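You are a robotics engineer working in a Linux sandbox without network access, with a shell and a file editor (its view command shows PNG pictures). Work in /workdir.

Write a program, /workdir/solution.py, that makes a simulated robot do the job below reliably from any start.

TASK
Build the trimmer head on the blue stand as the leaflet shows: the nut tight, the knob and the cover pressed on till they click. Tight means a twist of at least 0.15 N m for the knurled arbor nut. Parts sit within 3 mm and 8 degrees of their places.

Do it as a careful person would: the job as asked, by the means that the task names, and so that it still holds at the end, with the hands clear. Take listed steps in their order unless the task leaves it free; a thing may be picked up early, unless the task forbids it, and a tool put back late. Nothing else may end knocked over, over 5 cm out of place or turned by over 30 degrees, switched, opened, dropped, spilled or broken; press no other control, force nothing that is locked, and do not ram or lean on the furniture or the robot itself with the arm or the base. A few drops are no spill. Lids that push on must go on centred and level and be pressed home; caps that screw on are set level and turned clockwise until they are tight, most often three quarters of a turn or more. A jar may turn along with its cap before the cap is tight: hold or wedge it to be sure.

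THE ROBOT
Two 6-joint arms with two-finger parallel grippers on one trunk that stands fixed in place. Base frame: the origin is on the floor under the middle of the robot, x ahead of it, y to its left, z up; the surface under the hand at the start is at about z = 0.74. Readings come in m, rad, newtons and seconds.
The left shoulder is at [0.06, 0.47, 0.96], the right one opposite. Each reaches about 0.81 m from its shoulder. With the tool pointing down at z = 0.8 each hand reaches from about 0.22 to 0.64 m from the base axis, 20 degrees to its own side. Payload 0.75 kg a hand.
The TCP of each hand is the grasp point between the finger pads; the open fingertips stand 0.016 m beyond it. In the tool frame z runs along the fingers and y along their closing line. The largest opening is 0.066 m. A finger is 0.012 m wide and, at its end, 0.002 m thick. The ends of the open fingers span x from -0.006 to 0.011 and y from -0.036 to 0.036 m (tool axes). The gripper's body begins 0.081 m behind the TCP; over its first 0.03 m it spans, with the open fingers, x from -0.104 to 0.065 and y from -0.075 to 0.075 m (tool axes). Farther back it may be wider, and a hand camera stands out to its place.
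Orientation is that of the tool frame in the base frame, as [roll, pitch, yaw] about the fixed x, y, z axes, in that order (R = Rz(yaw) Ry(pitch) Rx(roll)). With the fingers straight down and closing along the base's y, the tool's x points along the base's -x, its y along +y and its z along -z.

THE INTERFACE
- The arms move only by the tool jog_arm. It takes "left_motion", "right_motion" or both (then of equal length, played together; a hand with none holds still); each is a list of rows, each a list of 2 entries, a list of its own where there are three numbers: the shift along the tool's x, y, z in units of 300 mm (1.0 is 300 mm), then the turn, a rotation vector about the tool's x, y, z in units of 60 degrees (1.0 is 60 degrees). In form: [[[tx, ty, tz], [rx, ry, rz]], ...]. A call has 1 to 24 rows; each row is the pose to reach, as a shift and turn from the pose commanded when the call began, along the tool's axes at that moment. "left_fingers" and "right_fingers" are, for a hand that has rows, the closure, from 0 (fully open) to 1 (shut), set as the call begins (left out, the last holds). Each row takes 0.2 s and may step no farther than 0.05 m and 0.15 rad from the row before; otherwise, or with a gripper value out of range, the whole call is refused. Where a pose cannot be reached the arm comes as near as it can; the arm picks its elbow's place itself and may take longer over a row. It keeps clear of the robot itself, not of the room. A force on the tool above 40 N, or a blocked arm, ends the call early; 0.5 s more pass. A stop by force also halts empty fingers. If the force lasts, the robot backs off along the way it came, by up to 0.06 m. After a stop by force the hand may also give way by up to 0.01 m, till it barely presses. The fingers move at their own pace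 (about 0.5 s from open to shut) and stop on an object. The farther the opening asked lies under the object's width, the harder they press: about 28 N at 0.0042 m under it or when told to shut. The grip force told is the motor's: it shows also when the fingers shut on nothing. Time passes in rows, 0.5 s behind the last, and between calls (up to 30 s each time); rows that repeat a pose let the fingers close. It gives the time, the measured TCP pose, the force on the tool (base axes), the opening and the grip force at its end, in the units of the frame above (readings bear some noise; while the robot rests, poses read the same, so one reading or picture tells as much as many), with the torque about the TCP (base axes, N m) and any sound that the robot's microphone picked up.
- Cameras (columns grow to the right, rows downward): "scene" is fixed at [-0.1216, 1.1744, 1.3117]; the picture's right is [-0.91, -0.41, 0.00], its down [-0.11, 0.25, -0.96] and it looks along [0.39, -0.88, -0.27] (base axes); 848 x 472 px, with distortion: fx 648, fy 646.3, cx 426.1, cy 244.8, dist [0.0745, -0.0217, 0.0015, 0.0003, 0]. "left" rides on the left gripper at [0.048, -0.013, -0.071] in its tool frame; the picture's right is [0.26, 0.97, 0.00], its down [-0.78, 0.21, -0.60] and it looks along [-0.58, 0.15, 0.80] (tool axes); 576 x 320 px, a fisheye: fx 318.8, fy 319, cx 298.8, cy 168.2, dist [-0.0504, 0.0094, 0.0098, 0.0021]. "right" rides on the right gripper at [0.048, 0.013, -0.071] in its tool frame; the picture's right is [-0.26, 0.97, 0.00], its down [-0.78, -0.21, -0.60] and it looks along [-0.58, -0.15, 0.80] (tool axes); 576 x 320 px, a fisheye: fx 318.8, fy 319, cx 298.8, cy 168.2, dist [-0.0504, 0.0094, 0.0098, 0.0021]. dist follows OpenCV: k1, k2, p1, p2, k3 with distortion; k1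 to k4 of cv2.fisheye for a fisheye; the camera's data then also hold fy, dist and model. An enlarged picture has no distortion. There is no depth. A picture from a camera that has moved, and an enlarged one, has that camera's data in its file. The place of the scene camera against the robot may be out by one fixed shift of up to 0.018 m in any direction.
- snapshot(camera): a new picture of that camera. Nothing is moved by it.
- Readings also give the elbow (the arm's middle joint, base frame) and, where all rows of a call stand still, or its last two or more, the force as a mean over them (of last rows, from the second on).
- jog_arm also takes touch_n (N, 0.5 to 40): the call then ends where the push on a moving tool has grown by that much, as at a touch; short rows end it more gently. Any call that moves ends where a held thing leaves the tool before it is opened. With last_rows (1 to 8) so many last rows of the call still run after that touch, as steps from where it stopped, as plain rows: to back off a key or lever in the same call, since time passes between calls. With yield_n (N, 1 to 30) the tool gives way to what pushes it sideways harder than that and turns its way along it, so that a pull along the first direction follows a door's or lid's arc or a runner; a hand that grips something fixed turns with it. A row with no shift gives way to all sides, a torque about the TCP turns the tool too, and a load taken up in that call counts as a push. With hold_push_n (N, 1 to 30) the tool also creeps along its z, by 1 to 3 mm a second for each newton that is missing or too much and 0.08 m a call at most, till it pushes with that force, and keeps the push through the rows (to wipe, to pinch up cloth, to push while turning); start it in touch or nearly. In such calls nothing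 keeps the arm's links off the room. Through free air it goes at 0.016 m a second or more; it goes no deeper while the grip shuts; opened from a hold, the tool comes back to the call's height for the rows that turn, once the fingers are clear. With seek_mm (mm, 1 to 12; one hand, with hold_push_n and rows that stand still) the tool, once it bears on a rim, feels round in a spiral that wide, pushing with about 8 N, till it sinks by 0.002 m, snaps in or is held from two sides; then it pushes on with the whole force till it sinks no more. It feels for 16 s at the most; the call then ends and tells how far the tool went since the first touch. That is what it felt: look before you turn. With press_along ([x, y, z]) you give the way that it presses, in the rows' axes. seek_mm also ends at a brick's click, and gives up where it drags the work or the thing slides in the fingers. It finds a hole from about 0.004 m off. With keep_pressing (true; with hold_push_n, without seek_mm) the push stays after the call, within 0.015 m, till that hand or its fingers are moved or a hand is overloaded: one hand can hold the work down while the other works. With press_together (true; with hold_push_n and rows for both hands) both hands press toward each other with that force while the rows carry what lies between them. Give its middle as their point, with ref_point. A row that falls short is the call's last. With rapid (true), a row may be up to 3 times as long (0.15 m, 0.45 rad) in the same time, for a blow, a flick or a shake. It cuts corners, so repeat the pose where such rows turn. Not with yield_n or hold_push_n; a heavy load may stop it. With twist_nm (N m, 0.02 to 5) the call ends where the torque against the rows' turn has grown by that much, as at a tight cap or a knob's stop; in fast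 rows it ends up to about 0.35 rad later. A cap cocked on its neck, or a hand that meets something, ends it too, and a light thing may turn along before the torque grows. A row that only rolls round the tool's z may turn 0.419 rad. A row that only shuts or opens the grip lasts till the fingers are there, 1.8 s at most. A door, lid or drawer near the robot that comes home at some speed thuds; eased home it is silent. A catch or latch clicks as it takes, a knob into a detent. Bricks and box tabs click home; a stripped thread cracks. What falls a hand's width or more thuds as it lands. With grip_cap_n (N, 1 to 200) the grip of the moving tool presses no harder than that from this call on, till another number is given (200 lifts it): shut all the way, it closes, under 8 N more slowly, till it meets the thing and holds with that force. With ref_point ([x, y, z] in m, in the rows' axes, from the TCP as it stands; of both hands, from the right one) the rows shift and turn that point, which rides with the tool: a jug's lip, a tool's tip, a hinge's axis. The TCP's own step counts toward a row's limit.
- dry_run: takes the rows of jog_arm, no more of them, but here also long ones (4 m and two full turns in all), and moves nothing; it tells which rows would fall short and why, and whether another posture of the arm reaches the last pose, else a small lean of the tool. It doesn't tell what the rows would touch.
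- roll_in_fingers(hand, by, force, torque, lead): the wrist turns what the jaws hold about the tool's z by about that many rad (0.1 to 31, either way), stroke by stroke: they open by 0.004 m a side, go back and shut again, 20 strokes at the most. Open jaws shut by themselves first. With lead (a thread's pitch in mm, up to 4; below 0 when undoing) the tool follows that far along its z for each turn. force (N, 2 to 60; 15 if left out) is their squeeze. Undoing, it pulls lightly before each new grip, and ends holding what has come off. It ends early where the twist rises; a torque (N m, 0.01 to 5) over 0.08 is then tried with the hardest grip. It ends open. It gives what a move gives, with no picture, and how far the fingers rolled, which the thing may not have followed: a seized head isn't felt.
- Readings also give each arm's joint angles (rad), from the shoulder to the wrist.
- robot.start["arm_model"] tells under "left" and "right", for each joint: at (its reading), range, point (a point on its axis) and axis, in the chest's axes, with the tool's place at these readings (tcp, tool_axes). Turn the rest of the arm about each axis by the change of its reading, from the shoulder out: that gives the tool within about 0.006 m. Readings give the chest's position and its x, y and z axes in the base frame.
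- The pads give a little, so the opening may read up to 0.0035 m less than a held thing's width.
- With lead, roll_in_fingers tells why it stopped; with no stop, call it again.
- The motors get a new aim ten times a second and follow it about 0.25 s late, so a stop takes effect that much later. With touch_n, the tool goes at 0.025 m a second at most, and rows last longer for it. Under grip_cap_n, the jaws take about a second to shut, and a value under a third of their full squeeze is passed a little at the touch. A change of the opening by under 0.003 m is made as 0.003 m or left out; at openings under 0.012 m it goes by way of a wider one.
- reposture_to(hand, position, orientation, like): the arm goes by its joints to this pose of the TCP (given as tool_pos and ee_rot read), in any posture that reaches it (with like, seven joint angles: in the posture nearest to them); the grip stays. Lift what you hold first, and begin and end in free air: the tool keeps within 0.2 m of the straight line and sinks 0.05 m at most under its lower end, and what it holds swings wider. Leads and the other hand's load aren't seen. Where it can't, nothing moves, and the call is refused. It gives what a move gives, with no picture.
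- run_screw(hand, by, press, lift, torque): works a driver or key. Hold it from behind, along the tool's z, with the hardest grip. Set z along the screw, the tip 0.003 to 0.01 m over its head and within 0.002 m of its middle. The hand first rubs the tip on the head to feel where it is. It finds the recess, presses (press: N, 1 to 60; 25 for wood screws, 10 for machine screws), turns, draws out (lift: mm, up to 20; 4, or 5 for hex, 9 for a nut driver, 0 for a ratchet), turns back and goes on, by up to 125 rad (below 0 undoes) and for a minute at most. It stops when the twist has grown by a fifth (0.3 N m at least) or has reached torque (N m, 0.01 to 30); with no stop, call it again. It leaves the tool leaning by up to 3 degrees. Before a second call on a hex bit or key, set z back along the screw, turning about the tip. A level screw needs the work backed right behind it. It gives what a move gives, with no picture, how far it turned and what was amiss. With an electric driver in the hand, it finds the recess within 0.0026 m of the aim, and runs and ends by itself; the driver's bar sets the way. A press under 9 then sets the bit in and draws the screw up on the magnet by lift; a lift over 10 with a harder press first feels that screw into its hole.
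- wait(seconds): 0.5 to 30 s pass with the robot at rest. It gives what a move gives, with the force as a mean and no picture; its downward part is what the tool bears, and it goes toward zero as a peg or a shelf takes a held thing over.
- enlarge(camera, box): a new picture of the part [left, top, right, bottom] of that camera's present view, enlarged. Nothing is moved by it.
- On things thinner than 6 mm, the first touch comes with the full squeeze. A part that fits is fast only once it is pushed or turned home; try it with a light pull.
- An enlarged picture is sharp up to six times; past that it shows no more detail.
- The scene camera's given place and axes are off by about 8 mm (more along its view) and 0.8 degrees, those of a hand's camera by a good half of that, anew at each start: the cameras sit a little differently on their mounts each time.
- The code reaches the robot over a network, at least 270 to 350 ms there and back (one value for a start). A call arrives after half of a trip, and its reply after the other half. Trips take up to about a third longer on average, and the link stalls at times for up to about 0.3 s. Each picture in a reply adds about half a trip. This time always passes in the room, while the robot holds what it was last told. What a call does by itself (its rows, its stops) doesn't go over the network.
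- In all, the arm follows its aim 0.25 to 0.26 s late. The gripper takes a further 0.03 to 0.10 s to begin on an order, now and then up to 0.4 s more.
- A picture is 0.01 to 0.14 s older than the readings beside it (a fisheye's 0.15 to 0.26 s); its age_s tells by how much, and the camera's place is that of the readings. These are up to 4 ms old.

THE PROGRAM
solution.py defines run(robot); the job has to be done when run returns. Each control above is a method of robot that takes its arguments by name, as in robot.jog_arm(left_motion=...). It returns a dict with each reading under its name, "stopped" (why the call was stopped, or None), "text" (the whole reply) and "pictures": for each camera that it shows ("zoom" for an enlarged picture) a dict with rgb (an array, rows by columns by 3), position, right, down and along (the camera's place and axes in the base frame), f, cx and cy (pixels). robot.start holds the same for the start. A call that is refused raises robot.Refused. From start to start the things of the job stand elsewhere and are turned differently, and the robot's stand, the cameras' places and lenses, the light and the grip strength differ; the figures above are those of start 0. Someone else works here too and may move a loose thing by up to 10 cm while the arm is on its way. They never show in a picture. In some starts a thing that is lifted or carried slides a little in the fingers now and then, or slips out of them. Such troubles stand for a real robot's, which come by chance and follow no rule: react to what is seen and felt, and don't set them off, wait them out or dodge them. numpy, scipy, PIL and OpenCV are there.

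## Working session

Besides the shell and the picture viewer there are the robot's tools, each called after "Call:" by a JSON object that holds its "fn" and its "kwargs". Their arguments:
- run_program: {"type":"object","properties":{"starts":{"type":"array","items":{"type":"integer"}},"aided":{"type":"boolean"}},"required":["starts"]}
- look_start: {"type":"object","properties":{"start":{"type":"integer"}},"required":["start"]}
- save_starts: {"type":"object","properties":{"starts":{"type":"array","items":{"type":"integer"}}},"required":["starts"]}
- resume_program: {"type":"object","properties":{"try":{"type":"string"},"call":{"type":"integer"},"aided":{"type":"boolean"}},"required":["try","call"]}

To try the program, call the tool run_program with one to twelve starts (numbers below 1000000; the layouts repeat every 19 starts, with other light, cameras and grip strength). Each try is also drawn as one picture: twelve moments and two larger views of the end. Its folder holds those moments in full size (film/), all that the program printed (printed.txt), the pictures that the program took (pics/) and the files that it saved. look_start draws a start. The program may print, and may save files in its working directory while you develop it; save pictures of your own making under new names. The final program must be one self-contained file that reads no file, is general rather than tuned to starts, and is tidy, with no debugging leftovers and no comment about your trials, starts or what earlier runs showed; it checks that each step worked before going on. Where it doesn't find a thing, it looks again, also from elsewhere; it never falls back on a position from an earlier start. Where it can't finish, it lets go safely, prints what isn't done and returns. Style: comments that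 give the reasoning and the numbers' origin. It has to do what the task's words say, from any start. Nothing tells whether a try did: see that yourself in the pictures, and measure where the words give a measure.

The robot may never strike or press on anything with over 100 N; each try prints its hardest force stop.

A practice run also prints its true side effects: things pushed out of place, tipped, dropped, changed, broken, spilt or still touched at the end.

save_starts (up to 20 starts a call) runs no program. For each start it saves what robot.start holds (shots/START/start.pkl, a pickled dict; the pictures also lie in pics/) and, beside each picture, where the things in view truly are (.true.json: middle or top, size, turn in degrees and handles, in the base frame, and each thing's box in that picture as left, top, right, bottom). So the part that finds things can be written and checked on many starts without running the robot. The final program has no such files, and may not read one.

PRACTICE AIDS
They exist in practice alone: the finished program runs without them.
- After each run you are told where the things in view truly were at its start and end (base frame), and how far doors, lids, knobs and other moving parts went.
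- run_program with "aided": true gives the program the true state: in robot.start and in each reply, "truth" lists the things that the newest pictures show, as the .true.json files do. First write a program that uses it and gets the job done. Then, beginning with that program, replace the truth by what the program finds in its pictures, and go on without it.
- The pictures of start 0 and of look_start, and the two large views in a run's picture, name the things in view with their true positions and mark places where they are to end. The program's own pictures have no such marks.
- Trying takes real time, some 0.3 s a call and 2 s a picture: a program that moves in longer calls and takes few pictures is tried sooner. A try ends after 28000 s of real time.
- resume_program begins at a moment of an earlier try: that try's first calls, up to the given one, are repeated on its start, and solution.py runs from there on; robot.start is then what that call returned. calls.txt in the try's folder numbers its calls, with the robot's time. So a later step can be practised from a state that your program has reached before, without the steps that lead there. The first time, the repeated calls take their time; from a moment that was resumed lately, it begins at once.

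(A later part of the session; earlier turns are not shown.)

```bash
cd /workdir && cat src/60_plan.py src/80_job.py
```

```text
# -------------------------------------------------------------------------- planning

# How a part is held and seated (mm).
#   grip: height of the point that the fingers aim at; depths: how far their tips may pass it,
#   best first; width: of the part there; on, z: the part that the seat is reckoned from, and
#   the height on it; entry: the height over the seat where the part starts to engage; short:
#   the height from which it may be let slide home; guided: the same if it is held up.
Handling = namedtuple("Handling", "grip depths width on z entry short guided")
HANDLING = {
    STAND: Handling(23, (3,), 41.5, None, 0, 0, 0, 0),          # by its hub
    HOUSING: Handling(37, (10, 5), 5.5, STAND, 30, 21.5, 0, 2.2),
    WASHER: Handling(1.5, (6, 4.5, 1.2), 31.8, STAND, 35, 16.5, 10, 10),
    NUT: Handling(8, (5, 2), 20.3, STAND, 47, 4.5, 0, 2.2),     # on the start of the thread
    EYELET: Handling(10, (3, 0), 10, HOUSING, 12.9, 29.1, 9, 12),
    SPRING: Handling(14, (4, -1), 26.6, STAND, 38, 16, 4, 10),
    SPOOL: Handling(33, (5,), 37.7, STAND, 42, 30, 0, 18),
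    KNOB: Handling(11, (5,), 39.5, SPOOL, 42, 8, 0, 4),
    COVER: Handling(19, (4.5,), 52.7, HOUSING, 35, 31, 0, 4),
}
SLOT = 45.3 * MM        # from the housing's axis to the middle of a seated eyelet
RELEASE = 8 * MM        # the fingers let go by this much at a seat, where there is little room
REGRIP = 4.0            # the cost of putting a part down and taking it anew
TURNS = np.array([spin(k * np.pi / 12) for k in range(24)])

# G: the fingertips' pose in the part's frame; slack: how much less than width they may close to.
Grasp = namedtuple("Grasp", "G width opening cost slack", defaults=[0])
# For a part that has fallen into a corner, best first: the fingers' play (mm), how far they
# are slid along the part (mm) and how far they are turned against it (degrees).
MAKESHIFTS = [(7, 0, 0), (5, 3, 0), (5, -3, 0), (7, 0, 90), (4, 0, 15), (4, 0, -15),
              (4, 6, 0), (4, -6, 0), (4, 0, 30), (4, 0, -30), (3, 9, 0), (3, -9, 0)]


def grasps_of(shape):
    """The ways to hold a part. A round part's all close along its y; its turns supply the rest."""
    how = HANDLING[shape]
    sides = [(np.eye(4), how.width)]
    if shape is HOUSING:        # by its wall, away from the slots
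        sides = [(spin(a) @ shift(y=45.8 * MM), how.width) for a in np.r_[-54:55:18, 126:235:18] * DEG]
    elif shape is EYELET:       # by its faces, across its flanges or by its ends
        sides = [(spin(np.pi / 2), how.width), (np.eye(4), 18), (pose(ON_Y[0]), 20)]
    leans = sorted({(sign * lean + 90 * k) % 360 for sign in (1, -1) for k in [0, 2, 1, 3][:len(shape.rests)]
                    for lean in (0, 10, 20, 30, 40, 45, 50, 55, 60)})
    play, grasps = 20 if shape is HOUSING else 14, []
    for (side, width), facing, lean, depth in product(sides, (0, np.pi), np.radians(leans), how.depths):
        # Of leaning fingertips, only the lower corners get down beside a washer that lies flat.
        corner = np.clip(-8 * np.sin(2 * lean), -5.5, 5.5) if shape is WASHER and depth < how.grip else 0
        G = shift(z=how.grip * MM) @ side @ pose(hand_down(facing, lean)) @ shift(corner * MM, 0, depth * MM)
        grasps.append(Grasp(G, width * MM, min((width + play) * MM, OPEN), 0.6 * how.depths.index(depth)))
    return grasps


def makeshift(shape, grasp, up, play, slide, turn):
    """A grasp that deviates from the proper one; up is the vertical in the part's frame."""
    aim = shift(z=HANDLING[shape].grip * MM)
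    G = nudged(aim, np.r_[slide * MM * np.cross(grasp.G[:3, 1], up), turn * DEG * up]) @ inv(aim) @ grasp.G
    width = 2 * np.abs((shape.skin - G[:3, 3]) @ G[:3, 1]).max() if turn else grasp.width
    if width + play * MM > OPEN:
        return grasp
    return Grasp(G, width, width + play * MM, grasp.cost, max(width - grasp.width, 0))


def turned_level(T, direction=UP):
    """A round part's pose, turned about its own axis till its y is square to direction."""
    return T @ spin(heading(T[:3, :3].T @ direction))


def handling_costs(arms, terrain, places, grasps, seating=None):
    """The cost of each arm's holding a part by each grasp at each place. For seats, seating is
    the part's Handling."""
    poses = places[:, None] @ np.array([grasp.G for grasp in grasps])
    openings = np.array([grasp.width + RELEASE if seating else grasp.opening for grasp in grasps])
    openings = np.broadcast_to(openings, poses.shape[:2])
    lean, roll = np.arccos(np.clip(-poses[..., 2, 2], -1, 1)), np.abs(poses[..., 2, 1])
    # A camera that looks nearly level sees the parts' rings edge-on, and makes little of them.
    slant = np.arccos(-poses[..., 2, :3] @ unit([-np.tan(SQUINT), 0, 1]))
    awkward = 4 * roll + (np.maximum(slant - 68 * DEG, 0) / (10 * DEG)) ** 2
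    cost = np.full(poses.shape[:2] + (len(arms),), np.inf)
    # The hand comes down plumb, so the line on which the fingers close has to be nearly level.
    fair = (lean < 62 * DEG) & (roll < 0.35)
    if fair.any():
        above = (seating.entry + 10) * MM if seating else 0.02
        for k, arm in enumerate(arms):
            strain = np.maximum(arm.strain(poses[fair]), arm.strain(lifted(poses[fair], above)))
            cost[fair, k] = (strain + 0.7 * lean[fair] ** 2) * (4 if seating else 1) + awkward[fair]
    if seating:
        poses = lifted(poses, seating.short * MM)
    for opening in np.unique(openings):
        test = np.isfinite(cost).any(2) & (openings == opening)
        cost[test] += terrain.cost(poses[test], opening)[:, None]
    return cost


class Plan:
    """The cheapest way of a part to one of its seats, or with no seats, to a free spot.

    A part that lies on its side, or that the nearer arm cannot seat, is put down on the way
    and gripped anew. That is a shortest path through places and grasps, found by iteration."""

    def __init__(self, arms, shape, terrain, seats):
        self.arms, self.shape, self.terrain = arms, shape, terrain
        self.grasps = grasps_of(shape)
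        seats = list(seats) + [shape.flipped(seat) for seat in seats if shape.either_end]
        self.places = np.array([seat @ TURNS if shape.round else seat for seat in seats]).reshape(-1, 4, 4)
        self.seats = len(self.places)
        self.costs = handling_costs(arms, terrain, self.places, self.grasps, HANDLING[shape])
        self.to_go = np.zeros(self.seats)       # the cost from each place on

    def add_spots(self, upright_only):
        rests = self.shape.rests[:1 + self.shape.either_end] if upright_only else self.shape.rests
        spots = self.terrain.spots(max(self.shape.radius, 0.02), self.arms)
        places = np.array([self.shape.centred(turn[:3, :3] @ R, spot + self.shape.drop(R) * UP)
                           for spot in spots for R in rests for turn in TURNS]).reshape(-1, 4, 4)
        costs = laying = handling_costs(self.arms, self.terrain, places, self.grasps)
        if self.shape is WASHER:    # it is gripped so deep that the fingertips land first, and drops the rest
            laying = handling_costs(self.arms, self.terrain, lifted(places, 4 * MM), self.grasps)
        self.places, self.costs = np.concatenate([self.places, places]), np.concatenate([self.costs, laying])
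        self.to_go = np.r_[self.to_go, np.full(len(places), np.inf)]
        if not self.seats:
            self.to_go = np.where(places[:, 2, 2] > 0.9, 0, REGRIP)
            return
        on_end = self.shape.round & (np.abs(places[:, 2, 2]) > 0.9)
        for _ in range(4):
            to_go = REGRIP + (costs + self.once_held()).min((1, 2))
            any_turn = to_go.reshape(-1, len(TURNS)).min(1).repeat(len(TURNS))
            self.to_go[self.seats:] = np.where(on_end, any_turn, to_go)

    def once_held(self):
        """The cost from each arm's holding the part by each grasp on."""
        onward = (self.costs + self.to_go[:, None, None]).min(0, initial=np.inf)
        return onward + [[grasp.cost] for grasp in self.grasps]

    def pick(self, T, terrain, failed, cramped=False):
        """The arm, the grasp and the hand's pose with which to take the part that lies at T;
        if possible, by other sides and from another way than in the hand poses that failed."""
        starts = turned_level(T) @ TURNS if self.shape.round else T[None]
        kinds = [self.grasps] + [[makeshift(self.shape, grasp, starts[0, 2, :3], *how) for grasp in self.grasps]
                                 for how in (MAKESHIFTS if cramped else MAKESHIFTS[:1])]
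        on_top = lifted(starts, terrain.sunk(self.shape, T))
        here = np.array([handling_costs(self.arms, terrain, on_top, kind) + k for k, kind in enumerate(kinds)])
        poses = np.array([starts[:, None] @ [grasp.G for grasp in kind] for kind in kinds])
        for other in failed:
            cosines = (poses * other)[..., :3, :3].sum(-2)      # between their like axes
            here += 3 * (cosines[..., 1] ** 8 + np.maximum(cosines.min(-1), 0) ** 30)[..., None]
        if not (here + self.once_held()).min() < here.min() + REGRIP + 1 and len(self.places) == self.seats:
            self.add_spots(upright_only=T[2, 2] > 0.8)
        total = here + self.once_held()
        if total.min() > 10 * REGRIP and not cramped:
            # The gripper's body does not fill the corners of its bounds, so these may go farther out.
            return self.pick(T, Terrain(terrain.things, terrain.outline, 0.045), failed, True)
        if np.isinf(total.min()):
            raise Trouble(f"there is no way to take the {self.shape.name} from where it lies")
        kind, start, index, arm = np.unravel_index(total.argmin(), total.shape)
        return self.arms[arm], kinds[kind][index], poses[kind, start, index]

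    def put(self, arm, may_seat):
        """The hand's pose at the best place for what it holds, and whether that is a seat."""
        hold = arm.hold
        if self.shape.round:
            by_ends = abs(hold[1, 2]) > 0.8
            hold = turned_level(hold, UP if by_ends else np.cross([0, 1, 0], hold[:3, 2]))

        def costs(places, drop, seating=None):
            grasp = arm.grasp._replace(G=inv(hold))
            return handling_costs([arm], self.terrain, lifted(places, drop), [grasp], seating).ravel()

        # A part that was gripped deeper than planned may drop by that much; farther if need be.
        drop = (6 if self.shape is WASHER else 3) * MM
        total = costs(self.places[:self.seats], drop, HANDLING[self.shape]) + (0 if may_seat else np.inf)
        if np.isinf(total).all() and len(self.places) == self.seats:
            self.add_spots(upright_only=False)
        spots = self.places[self.seats:]
        total = np.r_[total, np.minimum(costs(spots, drop), costs(spots, 0.012) + 3 * REGRIP)]
        total += np.minimum(self.to_go, 10 * REGRIP)
        if np.isinf(total).all():
            raise Trouble(f"there is no place to put the {self.shape.name}")
        return self.places[total.argmin()] @ inv(hold), total.argmin() < self.seats


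# --------------------------------------------------------------------------- the job

REACH = 0.572           # up to here from its shoulder, a hand can stand upright over the nut
NUT_HOME = 38 * MM      # the nut's height on the stand when it bears on the washer
PITCH = 1.5 * MM
SNAPPING = KNOB, COVER
TIGHT = 0.15            # N m, from the task


class Job(Bench):
    """Each step tells whether its aim is reached; else it does the next thing toward it."""

    def __init__(self, robot):
        super().__init__(robot)
        self.home = None        # the stand's place, once it has been drawn from there
        self.mishaps = Trouble, robot.Refused

    def build(self):
        for arm in self.arms:
            arm.start_up()
        self.get_bearings()
        self.survey()
        for _ in range(len(LEAFLET) + 3):
            if not self.loose:
                return self.persist(self.push_stand_back)
            if self.loose[0].shape in (HOUSING, NUT):
                self.persist(self.draw_stand_near)
            self.persist(self.mount)
        raise Trouble("parts that were mounted keep coming off")

    def persist(self, step):
        """Repeats a step till its aim is reached; after a mishap it starts anew from what is seen."""
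        troubles = 0
        for _ in range(18):
            try:
                self.find_missing()
                if step():
                    return
            except self.mishaps:
                troubles += 1
                if troubles > 7:
                    raise
        raise Trouble("it does not come right")

    def give_up(self):
        """Puts down what a hand holds, returns the stand to its place and takes the hands away."""
        for _ in range(4):
            with suppress(*self.mishaps):
                if self.holder:
                    self.carry(self.holder.load, [])
                if self.head.T is None or self.push_stand_back():
                    break
        with suppress(*self.mishaps):
            self.park()

    # --- parts

    def seats(self, shape):
        how = HANDLING[shape]
        seat = self.head.T @ self.head.shape.place(how.on) @ shift(z=how.z * MM)
        seats = [seat]
        if shape is EYELET:
            filled = [T for member, T in self.members() if member is EYELET]
            seats = [slot for slot in (seat @ shift(SLOT), seat @ shift(-SLOT))
                     if all(norm((slot - T)[:3, 3]) > 0.02 for T in filled)]
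        return seats if shape.round else seats + [seat @ spin(np.pi) for seat in seats]

    def seat_for(self, shape, T):
        return shape.nearest(min(self.seats(shape), key=lambda seat: norm((seat - T)[:3, 3])), T)

    def mount(self):
        """Brings the leaflet's next part to its seat, and sees that it is there."""
        part, shape = self.loose[0], self.loose[0].shape
        for later in self.loose[1:]:
            if later not in self.lying() or norm((later.middle - self.head.middle)[:2]) < HOUSING.radius:
                self.carry(later, [])
                return False
        if not self.holder:
            if shape is HOUSING and not self.on_head(part.middle):
                self.inspect(self.head)     # the housing in the hand will hide the key
            self.inspect(part)
            seat = self.seat_for(shape, part.T)
            if shape is NUT:
                seat = raised(seat, NUT_HOME - HANDLING[NUT].z * MM)
            *aside, high = part.middle - shape.middle(seat)
            # The fits leave under 2 mm of play; the rest is for the error of seeing. What has
            # clicked or is tight gets the benefit of more doubt, since it must not be pulled at.
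            leeway = 3 if part.fast else 1
            in_line = norm(aside) < 3.5 * MM * leeway and norm(gap(seat, part.T)[3:]) < 7 * DEG * leeway
            down = abs(high) < (6 * leeway if shape in SNAPPING else 2.8) * MM
            if in_line and down and (part.fast or shape not in (NUT, *SNAPPING)):
                self.loose.remove(part)
                sits = seat if shape in (WASHER, NUT) else part.T
                self.head.shape = Head(self.head.shape.members + [(shape, inv(self.head.T) @ sits)])
                return True
            if in_line and down and shape in SNAPPING:
                arm = self.take(part, Plan(self.arms, shape, self.terrain(part), [seat]))
                self.snap_on(arm)
                return False
            if in_line and shape is NUT and high < 12 * MM:
                self.tighten(part, min(high, 9 * MM))
                return False
            if in_line and shape is SPOOL and high < 0:
                self.doubt(SPRING)      # without it the spool sits 5 mm lower
                return False
        self.carry(part, self.seats(shape))
        return False

    def doubt(self, shape):
        """Counts a part that was mounted as loose again, so that it is looked at anew."""
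        part, head = Thing(shape), self.head.shape
        part.T = self.head.T @ head.place(shape)
        self.head.shape = Head([member for member in head.members if member[0] is not shape])
        self.loose.insert(0, part)

    def carry(self, part, seats, keep_free=()):
        """Takes the part one stage on its way: to a seat, or to a spot where it is gripped anew."""
        plan = Plan(self.arms, part.shape, self.terrain(part, keep_free), seats)
        if not self.holder:
            part.failures *= self.on_head(part.middle)
            self.take(part, plan).rise(0.045)
        arm = self.holder
        self.see_held(arm)
        T, seating = plan.put(arm, may_seat=part.failures < 2)
        if seating:
            part.failures += 1
            self.insert(arm, T @ arm.hold)
        else:
            self.set_down(arm, T @ arm.hold)

    def take(self, part, plan):
        """Grips a part where it lies, and gives the arm."""
        arm, grasp, T = plan.pick(part.T, self.terrain(part), part.missed)
        shape, G, before = part.shape, inv(part.T) @ T, part.T
        self.see_before(arm, part, T, 0.045)
        now = shape.nearest(part.T, before)
        if norm(gap(before, now)[3:]) > 8 * DEG:
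            raise Trouble(f"the {shape.name} lies otherwise than it seemed to")
        T = now @ G
        part.missed.append(T)
        arm.grip(grasp.opening)
        entry = apply(part.T, shape.skin)[:, 2].max() - T[2, 3] + 2 * MM
        self.move(arm, raised(T, entry + 7 * MM))
        # Where the tips are to graze the ground, they are let down till they feel it.
        grazing = self.terrain(part).room(T[None], Fingers(grasp.opening).skin, 1)[0] < MM
        if arm.lower(T, floor=-(4 if grazing else 0.5) * MM, entry=entry) > 2.5 * MM:
            raise Trouble(f"the fingers met something on their way to the {shape.name}")
        arm.grip(0)
        # The pads give, so the opening may read up to 3.5 mm less than the part's width.
        if not max(grasp.width - grasp.slack - 4 * MM, 1.5 * MM) < arm.width < grasp.width + 2 * MM:
            arm.grip(grasp.opening)
            raise Trouble(f"the fingers did not close on the {shape.name} as planned")
        arm.load, arm.grasp, arm.hold, arm.clicks = part, grasp, inv(arm.tips()) @ part.T, 0
        arm.hold[1, 3] = inv(G)[1, 3]       # the fingers centre it
        part.fast, part.missed = False, []
        return arm

    def let_go(self, arm, play):
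        part, arm.load = arm.load, None
        part.T = arm.tips() @ arm.hold
        arm.grip(arm.grasp.width + play)
        arm.rise(0.025)

    def set_down(self, arm, place):
        shape = arm.load.shape
        self.move(arm, raised(place, 0.012) @ inv(arm.hold))
        self.see_held(arm)
        arm.lower(place @ inv(arm.hold), shape.middle(arm.hold), floor=-4 * MM)
        self.let_go(arm, arm.grasp.opening - arm.grasp.width)

    def view_seat(self, arm, T):
        """Looks at the head from as near to T as the part in the hand leaves it in sight."""
        free = free_pixels(arm.lens, arm.eye(), arm.screens())
        skin = self.head.shape.skin
        points = apply(self.head.T, skin[::len(skin) // 300])
        poses = np.array([arm.drawn_in(shift(*aside * flat(k * np.pi / 6) + above * UP) @ T, 0.58)
                          for aside in (0, 0.03, 0.06, 0.09, 0.12) for k in range(12) for above in (0, 0.04)])
        poses = lifted(poses, arm.headroom(poses, self.terrain()))
        camera = inv(arm.tips()) @ arm.eye()
        seen = sampled(free, np.array([fisheye(arm.lens, at @ camera, points) for at in poses])).mean(1)
        away = np.linalg.norm((poses - T)[:, :3, 3], axis=1)
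        self.hover(arm, poses[np.argmax(np.minimum(seen, 0.55) - 1.5 * away + arm.postures(poses)[2])])
        self.see(arm, self.head, 0.012)
        base = HANDLING[arm.load.shape].on
        if base is not STAND:
            self.see_member(arm, base)

    def insert(self, arm, place):
        part, shape = arm.load, arm.load.shape
        entry = HANDLING[shape].entry * MM
        self.view_seat(arm, raised(place, entry + 0.02) @ inv(arm.hold))
        seat = self.seat_for(shape, place)
        for _ in range(2):
            hold = arm.hold
            self.move(arm, raised(seat, entry + 7 * MM) @ inv(hold))
            self.see_held(arm)
            if norm(gap(hold, arm.hold) / np.repeat([2 * MM, 1.5 * DEG], 3)) < 1:
                break
        T = seat @ inv(arm.hold)
        foot = apply(inv(T), shape.middle(seat) - UP * shape.height / 2)
        # Where the fingers would land before the part does, it is let go to slide home.
        room = self.terrain().room(T[None], Fingers(arm.grasp.width + RELEASE).skin, 1)[0]
        floor = max(1.5 * MM - room, -2 * MM)
        arm.clicks = 0
        height = arm.lower(T, foot, floor, 3, entry)
        if height > max(floor + 2.2 * MM, HANDLING[shape].guided * MM):
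            arm.rise(entry + 0.01 - height)
            raise Trouble(f"the {shape.name} stops {height / MM:.0f} mm above its seat")
        if shape in SNAPPING:
            self.snap_on(arm)
        else:
            self.let_go(arm, RELEASE)
        part.T = seat

    def snap_on(self, arm):
        part = arm.load
        with suppress(Trouble):
            arm.press()
        part.fast = arm.clicks > 0
        if arm.load:
            self.let_go(arm, RELEASE)

    def tighten(self, nut, loose):
        """Runs the nut down by loose, till the twist rises, and then pulls it tight. Those last
        strokes are short, since fingers that slip for long roll off the nut."""
        arm = self.nearest_arm(self.head.middle)

        def on_nut():
            height = NUT_HOME + max(loose, 0) + 4 * MM
            return pose(hand_down(arm.bearing(self.head.middle)), self.head.T[:3, 3] + height * UP)

        self.hover(arm, raised(on_nut(), 0.07))
        self.see(arm, self.head, 0.008)
        arm.grip(0.032)
        self.move(arm, raised(on_nut(), 0.021))
        if arm.lower(on_nut(), entry=0.014) > 2.5 * MM:
            raise Trouble("the fingers met something on their way to the nut")
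        stops = 0
        # The thread may take some turns late, so this goes on past the reckoned number of turns.
        while stops < 2 and loose > -4 * PITCH:
            angle = 1.6 if stops else np.clip(2 * np.pi * loose / PITCH + 0.6, 2.8, 5.4)
            # Going down a little faster than the nut, the hand presses it into the thread.
            turned, resisted = arm.stroke(on_nut()[:3, 3], angle, 2 * MM * (loose > PITCH), twist_nm=TIGHT)
            loose, stops = loose - max(turned, 1) * PITCH / (2 * np.pi), (stops + 1) * resisted
        # After such a stop the hand swings back and loosens the nut, so the last stroke has none.
        arm.stroke(on_nut()[:3, 3], 1.2)
        nut.fast = stops == 2
        nut.T = pose(nut.T[:3, :3], self.head.T[:3, 3] + (NUT_HOME + max(loose, 0)) * UP)
        arm.rise(0.025)

    # --- the stand

    def draw_stand_near(self):
        """The nut can only be turned by an upright hand, so a far stand is drawn nearer first.
        It weighs more than a hand may lift, and slides on the table."""
        if not self.holder and min(arm.distance(self.head.middle) for arm in self.arms) < REACH:
            return True
        way, in_the_way = self.stand_way()
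        if self.holder or in_the_way:
            part = self.holder.load if self.holder else in_the_way[0]
            if not self.holder:
                self.inspect(part)
            self.carry(part, [], [(LANE, shift(*share * way) @ self.head.T) for share in (0, 0.5, 1)])
            return False
        self.inspect(self.head)
        grasps = grasps_of(STAND)
        if len(self.head.shape.members) > 1:    # the housing covers the hub, so by the stud
            grasps = [Grasp(raised(grasp.G, 21 * MM), 0.01, 0.024, 0) for grasp in grasps]
        starts = self.head.T @ TURNS
        poses = starts[:, None] @ np.array([grasp.G for grasp in grasps])
        # The pads creep off the hub when they are pulled edgewise, so pulling flat is preferred.
        cost = (handling_costs(self.arms, self.terrain(), starts, grasps)
                + handling_costs(self.arms, self.terrain(self.head), shift(*way) @ starts, grasps)
                - 2 * np.abs(poses[..., :3, 1] @ unit(way))[..., None])
        if np.isinf(cost.min()):
            raise Trouble("the stand is out of reach")
        start, index, side = np.unravel_index(cost.argmin(), cost.shape)
        arm, T = self.arms[side], poses[start, index]
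        edgewise = np.cross(T[:3, 1], UP)
        self.shove(arm, shift(*-4 * MM * (edgewise @ unit(way)) * edgewise) @ T, grasps[index].opening, 0, way)
        return False

    def stand_way(self):
        """The best shift that brings the stand within reach, and the parts that lie in its way."""
        here, terrain = self.head.T[:3, 3], self.terrain()
        ways = np.mgrid[-0.25:0:0.01, -0.2:0.2:0.01, 0:1].reshape(3, -1).T
        distances = np.array([arm.distance(here + ways) for arm in self.arms])
        near = distances.min(0) < REACH - 0.02
        ways, lengths = ways[near], np.linalg.norm(ways[near], axis=1)
        # Short, within the other arm's reach too, and not toward the table's edge.
        cost = (lengths + np.maximum(distances.max(0)[near] - 0.61, 0)
                + 4 * terrain.outside[terrain.cells(here + ways)])

        def gaps(shape, T):
            points = (apply(T, shape.skin[::13]) - here) * [1, 1, 0]
            ahead = points @ ways.T / lengths
            aside = (points ** 2).sum(1)[:, None] - ahead ** 2 + np.maximum(ahead - lengths, 0) ** 2
            return np.sqrt(np.where(ahead > 0, np.abs(aside), 1).min(0)) - STAND.radius

        for board in self.boards:
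            cost += np.interp(gaps(*board), [0, 0.004, 0.015], [1, 0.05, 0])
        rooms = [gaps(part.shape, part.T) if part in self.lying() else 1 + 0 * cost for part in self.loose]
        best = np.argmin(cost + np.interp(rooms, [0.0059, 0.006, 0.025], [0.08, 0.02, 0]).sum(0))
        return ways[best], [part for part, room in zip(self.loose, rooms) if room[best] < 0.006]

    def push_stand_back(self):
        """Returns the stand to its place, with the open fingers against its rim."""
        if self.home is None or norm(self.home - self.head.T[:3, 3]) < 0.025:
            return True
        self.inspect(self.head)
        back, terrain, options = self.home - self.head.T[:3, 3], self.terrain(), []
        for arm, turn, lean in product(self.arms, np.linspace(-0.8, 0.8, 9), (0.45, 0.32, 0.2, 0.1, 0)):
            along = flat(heading(back) + turn)
            # The open fingers touch the rim when their tips are 62 mm from the stand's axis.
            T = pose(hand_down(heading(along), lean), self.head.T[:3, 3] - 0.072 * along + 4.5 * MM * UP)
            way = (0.01 + back @ along) * along
            cost = arm.strain(np.array([T, shift(*way) @ T])).max() + terrain.cost(T[None], OPEN)[0]
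            options.append((cost + 10 * abs(turn), arm, T, way))
        cost, arm, T, way = min(options, key=lambda option: option[0])
        if np.isinf(cost):
            raise Trouble("there is no room to push the stand back")
        self.shove(arm, T, OPEN, OPEN, way)
        return False

    def shove(self, arm, T, opening, holding, way):
        """Sets the fingers on the stand at T, slides it, and looks how far it has come."""
        planned = self.head.T[:3, 3]
        self.see_before(arm, self.head, T, 0.07)
        before = self.head.T
        T = shift(*before[:3, 3] - planned) @ T
        if self.home is None:
            self.home = before[:3, 3]
        arm.grip(opening)
        self.move(arm, raised(T, 0.019))
        if arm.lower(T, entry=0.011) > 3.5 * MM:
            raise Trouble("the fingers met something on their way to the stand")
        arm.grip(holding)
        self.head.T = shift(*arm.drag(way)) @ before
        arm.grip(opening)
        if holding:
            arm.line_to(shift(*-6 * MM * unit(way)) @ arm.tips())
        arm.rise(0.03)
        self.inspect(self.head, 0.035)


def run(robot):
    job = Job(robot)
    try:
        job.build()
        job.park()
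    except job.mishaps as trouble:
        left = ", ".join(part.shape.name for part in job.loose) or "the stand's return to its place"
        print(f"Not done: {left}. Last trouble: {trouble}")
        job.give_up()
```

```bash
cd /workdir && cat src/15_parts.py && cat dv.py gl.py dev/drop.py && cat t54.py
```

```text
# The sizes below were measured by fitting the models to pictures taken from many sides.

def stand_shape():
    s = Shape("stand", "blue", 2.5, fold=2)
    for r, z in (65.7, 2), (65.7, 14), (63.7, 16), (20.75, 16), (20.75, 29.4), (20.3, 30):
        s.ring(r, z)
    s.walls = [(20.75, 16, 29.4)]
    s.spacing = 1.2
    s.ring(3.95, 51.45)
    for x, y, z in (11, 5.95, 30), (11, 5.95, 33.4), (9.95, 4.95, 34.4):     # the key
        s.rectangle(x, y, z)
    s.tubes = [(0, 65.7, 0, 14), (0, 63.7, 0, 16), (0, 20.75, 0, 29.4), (0, 20.3, 0, 30),
               (0, 5, 0, 50.4), (0, 3.95, 0, 51.45)]
    s.boxes = [((-11, -5.95, 0), (11, 5.95, 33.4)), ((-9.95, -4.95, 0), (9.95, 4.95, 34.4))]
    return s


def housing_shape():
    """A cup with the key's hole in its floor and a slot at either end of its x."""
    s = Shape("housing", "grey", 2.2, fold=2)
    for r, z in (47.8, 42), (44.9, 42), (47.75, 0), (43.8, 5):
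        s.ring(r, z, keep=lambda a: np.abs(np.sin(a)) > 0.3)
    s.spacing = 1.3
    for z in 0, 5:
        s.rectangle(11.4, 6.43, z)
    for x in -47.3, -43.35, 43.35, 47.3:
        s.path((x, 6.35, 39), (x, 6.35, 12.9), (x, -6.35, 12.9), (x, -6.35, 39))
    s.tubes = [(0, 47.75, 0, 5), (44.9, 47.75, 0, 42), (43.8, 47.75, 0, 40.5)]
    s.cuts = [((-11.4, -6.43, -5), (11.4, 6.43, 6)), ((-60, -6.35, 12.9), (60, 6.35, 60))]
    return s


def washer_shape():
    s = Shape("washer", "grey", 1.0, rests=(UPRIGHT, UPSIDE_DOWN))
    s.either_end = True
    for r, z in (15.9, 3), (15.9, 0), (5.4, 3), (5.4, 0.65):
        s.ring(r, z)
    s.tubes = [(5.4, 15.9, 0.6, 3), (6, 15.9, 0, 3)]
    return s


def nut_shape():
    """Its bore is countersunk at the bottom."""
    s = Shape("nut", "brass", 0.9, rests=(UPRIGHT, UPSIDE_DOWN, *ON_X))
    s.ends_alike = True
    for r, z in (9.87, 16), (9.87, 0), (5.26, 16), (5.26, 1.05), (6.3, 0):
        s.ring(r, z)
    s.walls = [(10.16, 1, 15)]
    s.tubes = [(5.26, 10.16, 1, 15), (5.26, 9.87, 1, 16), (6.3, 9.87, 0, 16)]
    return s


def eyelet_shape():
    """An H in section; its two faces look along x, and its grooves widen at the bottom."""
    s = Shape("eyelet", "brass", 0.9, fold=2, rests=(UPRIGHT, UPSIDE_DOWN, *ON_X, *ON_Y))
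    s.ends_alike = True
    a = np.arange(20) * np.pi / 10
    for i in 1, -1:
        s.path((i * 5, -9, 20), (i * 5, 9, 20))
        s.path((-2.45, i * 6, 20), (2.45, i * 6, 20))
        s.path((i * 5, -9, 0), (i * 5, 9, 0), (i * 3.3, 9, 0), (i * 3.3, -9, 0), (i * 5, -9, 0))
        for j in 1, -1:
            s.path((i * 5, j * 9, 0), (i * 5, j * 9, 20), (i * 2.45, j * 9, 20), (i * 2.45, j * 6, 20))
            s.path((i * 2.45, j * 9, 20), (i * 2.45, j * 9, 1.5))
        for r in 2.4, 4.8:      # the boss on the face and the dark hole in it
            s.add(np.c_[0 * a + i * 5.65, r * np.cos(a), 10 + r * np.sin(a)],
                  np.c_[0 * a, -np.sin(a), np.cos(a)])
    s.rectangle(2.45, 5.2, 0)
    s.boxes = [((-5, -9, 0), (-3.3, 9, 20)), ((3.3, -9, 0), (5, 9, 20)),
               ((-5, -9, 1.5), (-2.45, 9, 20)), ((2.45, -9, 1.5), (5, 9, 20)),
               ((-5, -6, 1.5), (5, 6, 20)), ((-2.45, -5.2, 0), (2.45, 5.2, 20))]
    return s


class Spring(Shape):
    """Six turns of wire, closer at the ends. Its edges are the wire's two outlines."""

    RADIUS, WIRE = 12.35, 0.95
    TURNS, HEIGHTS = [0, 1, 5, 6], [1.05, 3.2, 24.8, 26.95]

    def __init__(self):
        super().__init__("spring", "wire", 3, fold=1, rests=(UPRIGHT, UPSIDE_DOWN, *ON_X))
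        self.either_end = True
        self.sure = 0.33    # the shiny wire mirrors what is behind it, so fewer edges show
        t = (np.arange(150) + 0.5) / 25
        a = 2 * np.pi * t
        wire = np.c_[self.RADIUS * np.cos(a), self.RADIUS * np.sin(a), np.interp(t, self.TURNS, self.HEIGHTS)]
        self.add(wire, [unit(d) for d in np.gradient(wire, axis=0)])
        self.tubes = [(self.RADIUS - self.WIRE, self.RADIUS + self.WIRE, 0, 28)]

    def edges(self, eye):
        aside = np.cross(self.tangents, eye - self.points)
        aside *= self.WIRE / np.linalg.norm(aside, axis=1, keepdims=True)
        return np.vstack([self.points + aside, self.points - aside]), np.vstack([self.tangents] * 2)

    def hides(self, P, grow):
        near = self.holds(P)
        x, y, z = P[near].T
        turns = (np.arctan2(y, x) / (2 * np.pi) % 1)[:, None] + np.arange(6)
        rise = np.abs(z[:, None] - np.interp(turns, self.TURNS, self.HEIGHTS)).min(1)
        near[near] = np.hypot(np.hypot(x, y) - self.RADIUS, rise) < self.WIRE + grow / 3
        return near


def spool_shape():
    s = Shape("spool", "black", 2)
    for r, z in (37.8, 0.2), (37.8, 3), (37.8, 18.1), (37.8, 21), (18.85, 21), (18.85, 41.5):
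        s.ring(r, z)
    s.walls = [(18.85, 21, 41.5)]
    s.spacing = 1.3
    for r, z in (7.86, 41.5), (7.86, 48.35), (6.46, 50):      # the peg
        s.ring(r, z)
    s.tubes = [(0, 37.8, 0, 3), (0, 33, 0, 21), (0, 37.8, 18.1, 21), (0, 18.85, 0, 41.5),
               (0, 7.86, 0, 48.35), (0, 6.46, 0, 50)]
    return s


def knob_shape():
    s = Shape("knob", "purple", 1.5)
    s.ring(16.76, 20.7)
    s.ring(19.73, 0.9)
    s.walls, s.brows = [(19.73, 1, 15.7)], [(19.73, 15.7)]
    s.tubes = [(0, 19.73, 0.9, 15.7), (0, 16.76, 0, 20.7)]
    return s


def cover_shape():
    s = Shape("cover", "purple", 2)
    for r, z in (48.8, 8.4), (48.8, 10), (26.35, 10), (26.35, 24), (21.3, 24), (21.3, 8.4):
        s.ring(r, z)
    s.walls = [(26.35, 10, 24)]
    s.tubes = [(21.3, 48.8, 8.4, 10), (22, 47.8, 7, 10), (21.3, 26.35, 8.4, 24), (41, 43.5, 0, 9)]
    return s


def slab(name, x, y, z):
    s = Shape(name, None, 1, fold=2)
    s.boxes = [((-x / 2, -y / 2, 0), (x / 2, y / 2, z))]
    return s


STAND, HOUSING, WASHER, NUT = stand_shape(), housing_shape(), washer_shape(), nut_shape()
EYELET, SPRING, SPOOL, KNOB, COVER = eyelet_shape(), Spring(), spool_shape(), knob_shape(), cover_shape()
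# The parts lie on and round two green boards; the washer lies across a batten on one of them.
BOARD = slab("board", 222, 182, 9)
BOARD_TOP = TABLE + 9 * MM
BATTEN = slab("batten", 10, 44, 8)
LANE = slab("lane", 170, 170, 12)       # room that is kept free round the stand


class Head(Shape):
    """The stand with the parts that sit on it: (shape, pose on the stand) pairs. Guests are
    parts whose seating is still to be seen; they only hide the others."""

    def __init__(self, members, guests=()):
        # Only the key and the empty slots show how the head is turned.
        super().__init__("stand", "blue", 1, fold=2 - [shape for shape, _ in members].count(EYELET))
        self.round = not self.fold
        self.members, self.solids = members, [*members, *guests]
        self.radius = STAND.radius
        self.skin = np.vstack([apply(T, shape.skin) for shape, T in self.solids])
        self.height = self.skin[:, 2].max()

    def place(self, shape):
        return next(T for member, T in self.members if member is shape)

    def edges(self, eye):
        points, tangents = [], []
        for shape, T in self.members:
            if shape in (STAND, HOUSING, COVER):    # the others are small or sit loosely
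                P, D = shape.edges(apply(inv(T), eye * MM) / MM)
                points.append(apply(T, P * MM) / MM)
                tangents.append(D @ T[:3, :3].T)
        return np.vstack(points), np.vstack(tangents)

    def hides(self, P, grow):
        near = (np.hypot(P[..., 0], P[..., 1]) < self.radius / MM + 1) & (P[..., 2] < self.height / MM + 1)
        Q = P[near] * MM
        near[near] = np.any([shape.hides(apply(inv(T), Q) / MM, grow) for shape, T in self.solids], 0)
        return near


class Fingers(Shape):
    """Both fingers at an opening (m), in the frame of their tips: two hollow wedges."""

    def __init__(self, opening):
        super().__init__("fingers", "black", 1.3, fold=1)
        self.half = opening / MM / 2
        self.height, self.extent = 0, 0.12
        for side in (-1, 1):
            def corner(x, z, out=0.0):
                return x, side * (self.half + out - 0.097 * z), z
            self.path(corner(-22.65, -51), corner(-5.05, 0), corner(5.05, 0), corner(14.25, -46))
            self.path(corner(-12.61, -51), corner(-1.08, -17.78), corner(4.62, -46))
            self.path(corner(5.05, 0, 1.65), corner(14.53, -46, 16.95))

    @staticmethod
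    def section(back):
        """A wedge's bounds in x, and in y outward from the pad, so far behind its tip."""
        return -5.05 - 0.345 * back, 5.05 + 0.2 * back, 0.097 * back, 1.65 + 0.38 * back

    @cached_property
    def skin(self):
        back = np.r_[0:60:2.5, 60:100:8]
        far, near, inner, outer = self.section(back)
        near = near + np.interp(back, [42, 55, 75, 100], [0, 15, 12, 0])       # the knuckle
        lines = [(x, y) for x in (far, near) for y in (inner, outer)] + [(0 * back, outer)]
        return np.vstack([np.c_[x, side * (self.half + y), -back] for side in (-1, 1) for x, y in lines]) * MM

    @cached_property
    def lumps(self):
        _, y, z = self.skin.T
        return [self.skin[(side * y > 0) & half] for side in (-1, 1) for half in (z > -0.043, z < -0.042)]

    def holds(self, P, grow=0.0):
        x, y, back = P[..., 0], np.abs(P[..., 1]) - self.half, -P[..., 2]
        far, near, inner, outer = self.section(back)
        wedge = (x > far - grow) & (x < near + grow)
        knuckle = np.hypot(x - 16, back - 60) < 15 + grow
        return (back > -grow) & (back < 100) & (wedge | knuckle) & (y > inner - grow) & (y < outer + grow)

"""dev helpers"""
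import glob,json,pickle,cv2,numpy as np,sys,time
np.set_printoptions(precision=4,suppress=True,linewidth=170)
from mont import mont
from truth import truth
def load_src(upto='99'):
    g={}
    src=''.join(open(f).read() for f in sorted(glob.glob('/workdir/src/*.py')) if f.split('/')[-1][:2]<=upto)
    open('/tmp/src_all.py','w').write(src)
    exec(compile(src,'/tmp/src_all.py','exec'),g); return g
globals().update({k:v for k,v in load_src().items() if not k.startswith('__')})
def pic(path):
    d=json.load(open(path.replace('.png','.json'))); d['rgb']=cv2.imread(path)[:,:,::-1].copy(); return d
def eye_of(d):
    return pose(Rotation.from_matrix(np.array([d['right'],d['down'],d['along']]).T).as_matrix(),d['position'])
def view(run,n):
    d=pic(glob.glob(f'/workdir/runs/{run}*/pics/{n:03d}_zoom.png')[0]); return View(d,eye_of(d))
def draw(v,items,scale=1,text='',gain=1):
    im=cv2.resize(np.clip(v.rgb[:,:,::-1].astype(float)*gain,0,255).astype(np.uint8),None,fx=scale,fy=scale,interpolation=cv2.INTER_CUBIC)
    for it in items:
        sh,T=it[:2]; sc=it[2] if len(it)>2 else ()
        P,D=seen_edges(v,sh,T,sc)
        if not len(P): continue
        uv,n=outline(v,T,P,D); o,c=v.crossings(uv,n,3); ok=(c*np.exp(-.5*(o/1.3)**2)).max(1)>.4
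        for p,k in zip(uv,ok): cv2.circle(im,tuple(np.round(((p+.5)*scale-.5)*8).astype(int)),10,(0,255,0) if k else (0,0,255),-1,cv2.LINE_AA,3)
    cv2.putText(im,text,(4,16),0,.5,(0,255,255),1,cv2.LINE_AA)
    return im
def shape_fit(make,par,obs,free=None,rounds=(6,4,3,3),screens=None):
    """obs: list of [view,T]; fits dimensions and poses together"""
    from scipy.optimize import least_squares
    par=dict(par); free=free or list(par)
    for reach in rounds:
        sh=make(**par); data=[]
        for i,ob in enumerate(obs):
            v,T=ob[:2]; sc=ob[2] if len(ob)>2 else ()
            T=ob[1]=refine(v,sh,T,firmness(.02,.2,.2 if sh.fold else 1e-3,T[:3,2]),sc,(reach,3)).T
            eye=apply(inv(T),v.eye[:3,3])/MM; P,D=sh.edges(eye); Pv,_=seen_edges(v,sh,T,sc)
            idx=np.array([np.abs(P*MM-p).sum(1).argmin() for p in Pv])
            uv,n=outline(v,T,P[idx]*MM,D[idx]); o,c=v.crossings(uv,n,reach)
            like=c*np.exp(-.5*(o/(reach/2))**2); k=like.argmax(1); r=np.arange(len(k))
            dP=[]
            for f in free:
                p2=dict(par); p2[f]+=1e-4; P2=make(**p2).edges(eye)[0]
                dP.append((P2-P)[idx]/1e-4 if len(P2)==len(P) else 0*P[idx])
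            data.append((v,T,P[idx],np.array(dP),uv+n*o[r,k][:,None],n,np.sqrt(like[r,k])))
        m=len(free)
        def res(x):
            out=[x[:m]*2]
            for i,(v,T,P,dP,tg,n,w) in enumerate(data):
                d=x[m+6*i:m+6*i+6]; Q=P+np.tensordot(x[:m],dP,1)
                out+=[((v.project(apply(nudged(T,d*1e-3),Q*MM))-tg)*n).sum(1)*w,d*1e-3,[0 if sh.fold else d[3:]@T[:3,2]*100]]
            return np.concatenate(out)
        s=least_squares(res,np.zeros(m+6*len(obs)),loss='soft_l1',f_scale=.7)
        for f,d in zip(free,s.x): par[f]+=d
        for i,ob in enumerate(obs): ob[1]=nudged(ob[1],s.x[m+6*i:m+6*i+6]*1e-3)
    sd=np.sqrt(np.diag(np.linalg.pinv(s.jac.T@s.jac)))[:m]
    print(', '.join(f'{f}={par[f]:.2f}(±{e:.2f})' for f,e in zip(free,sd)))
    return par
import inspect
def defaults(f): return {k:v.default for k,v in inspect.signature(f).parameters.items()}
def dataset(name,runs='007'):
    out=[]
    for f in sorted(glob.glob(f'/workdir/runs/{runs}_*/data.pkl')):
        data,model=pickle.load(open(f,'rb'))
        for d in data:
            if d['name']==name:
                p=dict(d['pic']); p['rgb']=cv2.imdecode(p['rgb'],1); d['v']=View(p,eye_of(p)); d['run']=f.split('/')[-2]; d['model']=model; out.append(d)
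    return out
def tpose(t,h):
    return pose(rot(UP*t['yaw']*DEG),np.array(t['centre'])-[0,0,h*MM/2])
class _R: pass
def arms_of(start):
    r=_R(); r.start=pickle.load(open(f'/workdir/shots/{int(start)%19}/start.pkl','rb')); return {s:Arm(r,s) for s in('left','right')}
def caldata(name):
    cal=pickle.load(open('/workdir/cal007.pkl','rb')); D=dataset(name); A={}
    for d in D:
        a=A.setdefault(d['run'],None) or arms_of(d['run'].split('start')[1]); A[d['run']]=a; a=a[d['arm']]
        a.offsets,a.mount,a.fingertips=cal[d['run'],d['arm']]; d['v'].eye=a.eye(d['q']); d['sc']=[(Fingers(d['w']),a.tips(d['q']))]
    return D
def shape_fit2(make,par,obs,free,rounds=(6,4,3,3),level=True):
    """obs: dicts v,P(pose),sc,group; views of a group share their pose to 0.5 mm"""
    par=dict(par); m=len(free); G=sorted({o['group'] for o in obs})
    for reach in rounds:
        sh=make(**par); sh2=[make(**dict(par,**{f:par[f]+1e-4})) for f in free]; N=m+6*len(obs); H=np.zeros((N,N)); b=np.zeros(N)
        H[:m,:m]+=np.eye(m)*.5
        for i,o in enumerate(obs):
            v=o['v']; f=refine(v,sh,o['P'],firmness(.001,.01,.1 if sh.fold else 1e-3,o['P'][:3,2]),o['sc'],(reach,)); T=o['P']=f.T; o['score']=f.score
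            eye=apply(inv(T),v.eye[:3,3])/MM; P,D=sh.edges(eye); Pv,_=seen_edges(v,sh,T,o['sc'])
            idx=np.array([np.abs(P*MM-p).sum(1).argmin() for p in Pv]); uv,n=outline(v,T,P[idx]*MM,D[idx]); of,c=v.crossings(uv,n,reach)
            like=c*np.exp(-.5*(of/(reach/2.2))**2); k=like.argmax(1); r=np.arange(len(k)); w=like[r,k]/4; e=of[r,k]; J=[]
            for s2 in sh2:
                P2=s2.edges(eye)[0]; J.append(((v.project(apply(T,P2[idx]*MM))-uv)*n).sum(1)/1e-4 if len(P2)==len(P) else 0*e)
            for d in np.eye(6)*1e-6: J.append(((v.project(apply(nudged(T,d),P[idx]*MM))-uv)*n).sum(1)/1e-6)
            J=np.array(J).T; I=np.r_[np.arange(m),m+6*i+np.arange(6)]; H[np.ix_(I,I)]+=J.T@(w[:,None]*J); b[I]+=J.T@(w*e)
            I=I[m:]; H[np.ix_(I,I)]+=firmness(.02,.2,.2 if sh.fold else 1e-3,T[:3,2])
            if o.get('level'): H[I[3:5],I[3:5]]+=1/.004**2; b[I[3:5]]+=np.cross(T[:3,2],UP)[:2]/.004**2
        for g in G:
            ids=[i for i,o in enumerate(obs) if o['group']==g]; C=(np.eye(len(ids))-1/len(ids))/.0005**2
            for k in range(3):
                I=m+6*np.array(ids)+k; H[np.ix_(I,I)]+=C; b[I]-=C@[obs[i]['P'][k,3] for i in ids]
        x=np.linalg.solve(H,b)
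        for f,d in zip(free,x): par[f]+=d
        for i,o in enumerate(obs): o['P']=nudged(o['P'],x[m+6*i:m+6*i+6])
    print(', '.join(f'{f}={par[f]:.2f}(±{e:.2f})' for f,e in zip(free,np.sqrt(np.diag(np.linalg.inv(H))))))
    print('scores',' '.join('%.2f'%o['score'] for o in obs),'z',[round(float(np.mean([o['P'][2,3] for o in obs if o['group']==g])),4) for g in G])
    return par
def survey_data(run):
    data,cal=pickle.load(open(run+'/data.pkl','rb')); A=arms_of(run.split('start')[1])
    for s,a in A.items(): a.offsets,a.mount,a.fingertips=cal[s]
    for d in data:
        a=A[d['side']]; p=dict(d['pic']); p['rgb']=cv2.imdecode(p['rgb'],1); d['v']=View(p,a.eye(d['q'])); d['sc']=[(Fingers(d['w']),a.tips(d['q']))]; d['arm']=a
    return data
SH={s.name:s for s in (STAND,HOUSING,WASHER,NUT,EYELET,SPRING,SPOOL,KNOB,COVER)}
def oview(run,n):
    """view, pose, screens of overlay n of a run folder like 030_start9"""
    o=pickle.load(open(f'/workdir/runs/{run}/o_{n:04d}.pkl','rb'))
    d=pic(sorted(glob.glob(f'/workdir/runs/{run}/pics/*.png'),key=lambda f:int(f.split('/')[-1].split('_')[0]))[2+o['pic']]); assert abs(d['f']-o['f'])<1,(d['f'],o['f'])
    sc=[(SH[s] if isinstance(s,str) else Fingers(2*s*MM),t) for s,t in o['sc']]
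    return View(d,o['eye']),o['T'],sc
from dv import *
D=pickle.load(open('/workdir/glances.pkl','rb'))
def gls(run):
    out=[]
    for lens,eye,free in D[run]:
        g=Glance(dict(lens,rgb=cv2.imdecode(lens['rgb'],1)),eye,[]); g.free=np.unpackbits(free).reshape(320,576); out.append(g)
    return out
def lay(run): return truth(int(run.split('start')[1])%19)

# ---- dev: deliberate drops to exercise the recovery
CAP=4200
_ins=Job.insert; _dropped=set(); _rng=[None]
def _insert(s,arm,place):
    part=arm.load; sh=part.shape
    if _rng[0] is None: _rng[0]=np.random.default_rng(int(abs(arm.offsets[0])*1e7))
    rng=_rng[0]
    if sh.name in _dropped or sh is HOUSING: return _ins(s,arm,place)
    _dropped.add(sh.name); entry=HANDLING[sh].entry*MM
    T=raised(place,entry+.012)@inv(arm.hold)
    if sh in (WASHER,NUT,EYELET,SPRING):
        T=shift(*(s.head.T[:3,3]-place[:3,3])*[1,1,0]+rng.uniform(.02,.03)*flat(rng.uniform(0,6.28)))@T
    else:
        T=nudged(T,gap(T,arm.tips())*rng.uniform(.3,.7))
    s.hover(arm,T); arm.load=None; part.lose(arm.tips()@arm.hold); arm.grip(arm.width+.012); part.failures=0
    raise Trouble(f'the DROP')
Job.insert=_insert
import mock,sys,time
from mock import *
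Plan.pick=mock._pick
def setup(run,start,call,hcall,k):
    n=start%19
    T=pickle.load(open(f'runs/{run}_start{start}/o_{call:04d}.pkl','rb'))['T']; H=pickle.load(open(f'runs/{run}_start{start}/o_{hcall:04d}.pkl','rb'))['T']
    r=Mock(n); j=J(r); j.n=n; j.get_bearings(); H=shift(H[0,3],H[1,3],TABLE)@spin(heading(H[:,0])); j.note(j.head,H)
    for p in list(j.loose[:k]):
        seat=j.seats(p.shape)[0]
        if p.shape is NUT: seat=raised(seat,-.009)
        j.loose.remove(p); j.head.shape=Head(j.head.shape.members+[(p.shape,inv(j.head.T)@seat)])
    part=j.loose[0]; j.note(part,T); return j,part
if __name__=='__main__':
  j,part=setup(sys.argv[1],*map(int,sys.argv[2:])); T=part.T; ter=j.terrain(part); print(T,ter.sunk(part.shape,T),j.head.T[:3,3])
  gs=grasps_of(part.shape); starts=turned_level(T)@TURNS if part.shape.round else T[None]; starts=lifted(starts,ter.sunk(part.shape,T)); out=[]
  for s0 in starts:
    for g in gs:
      p=s0@g.G
      if -p[2,2]>.47 and abs(p[2,1])<.35:
        s=[a.strain(p[None])[0] for a in j.arms]
        if np.isfinite(min(s)):
            b,f=ter.room(p[None],HAND_BODY,5)[0]*1e3,ter.room(p[None],Fingers(g.width+.007).skin,1)[0]*1e3
            out.append((min(b,f),f'{g.width:.3f} {g.cost} z{p[:3,2]} x{p[:3,0]} {np.round(s,1)} body {b:.1f} fing {f:.1f} {p[:3,3]}'))
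  for _,l in sorted(out)[::-1][:10]: print(l)
```

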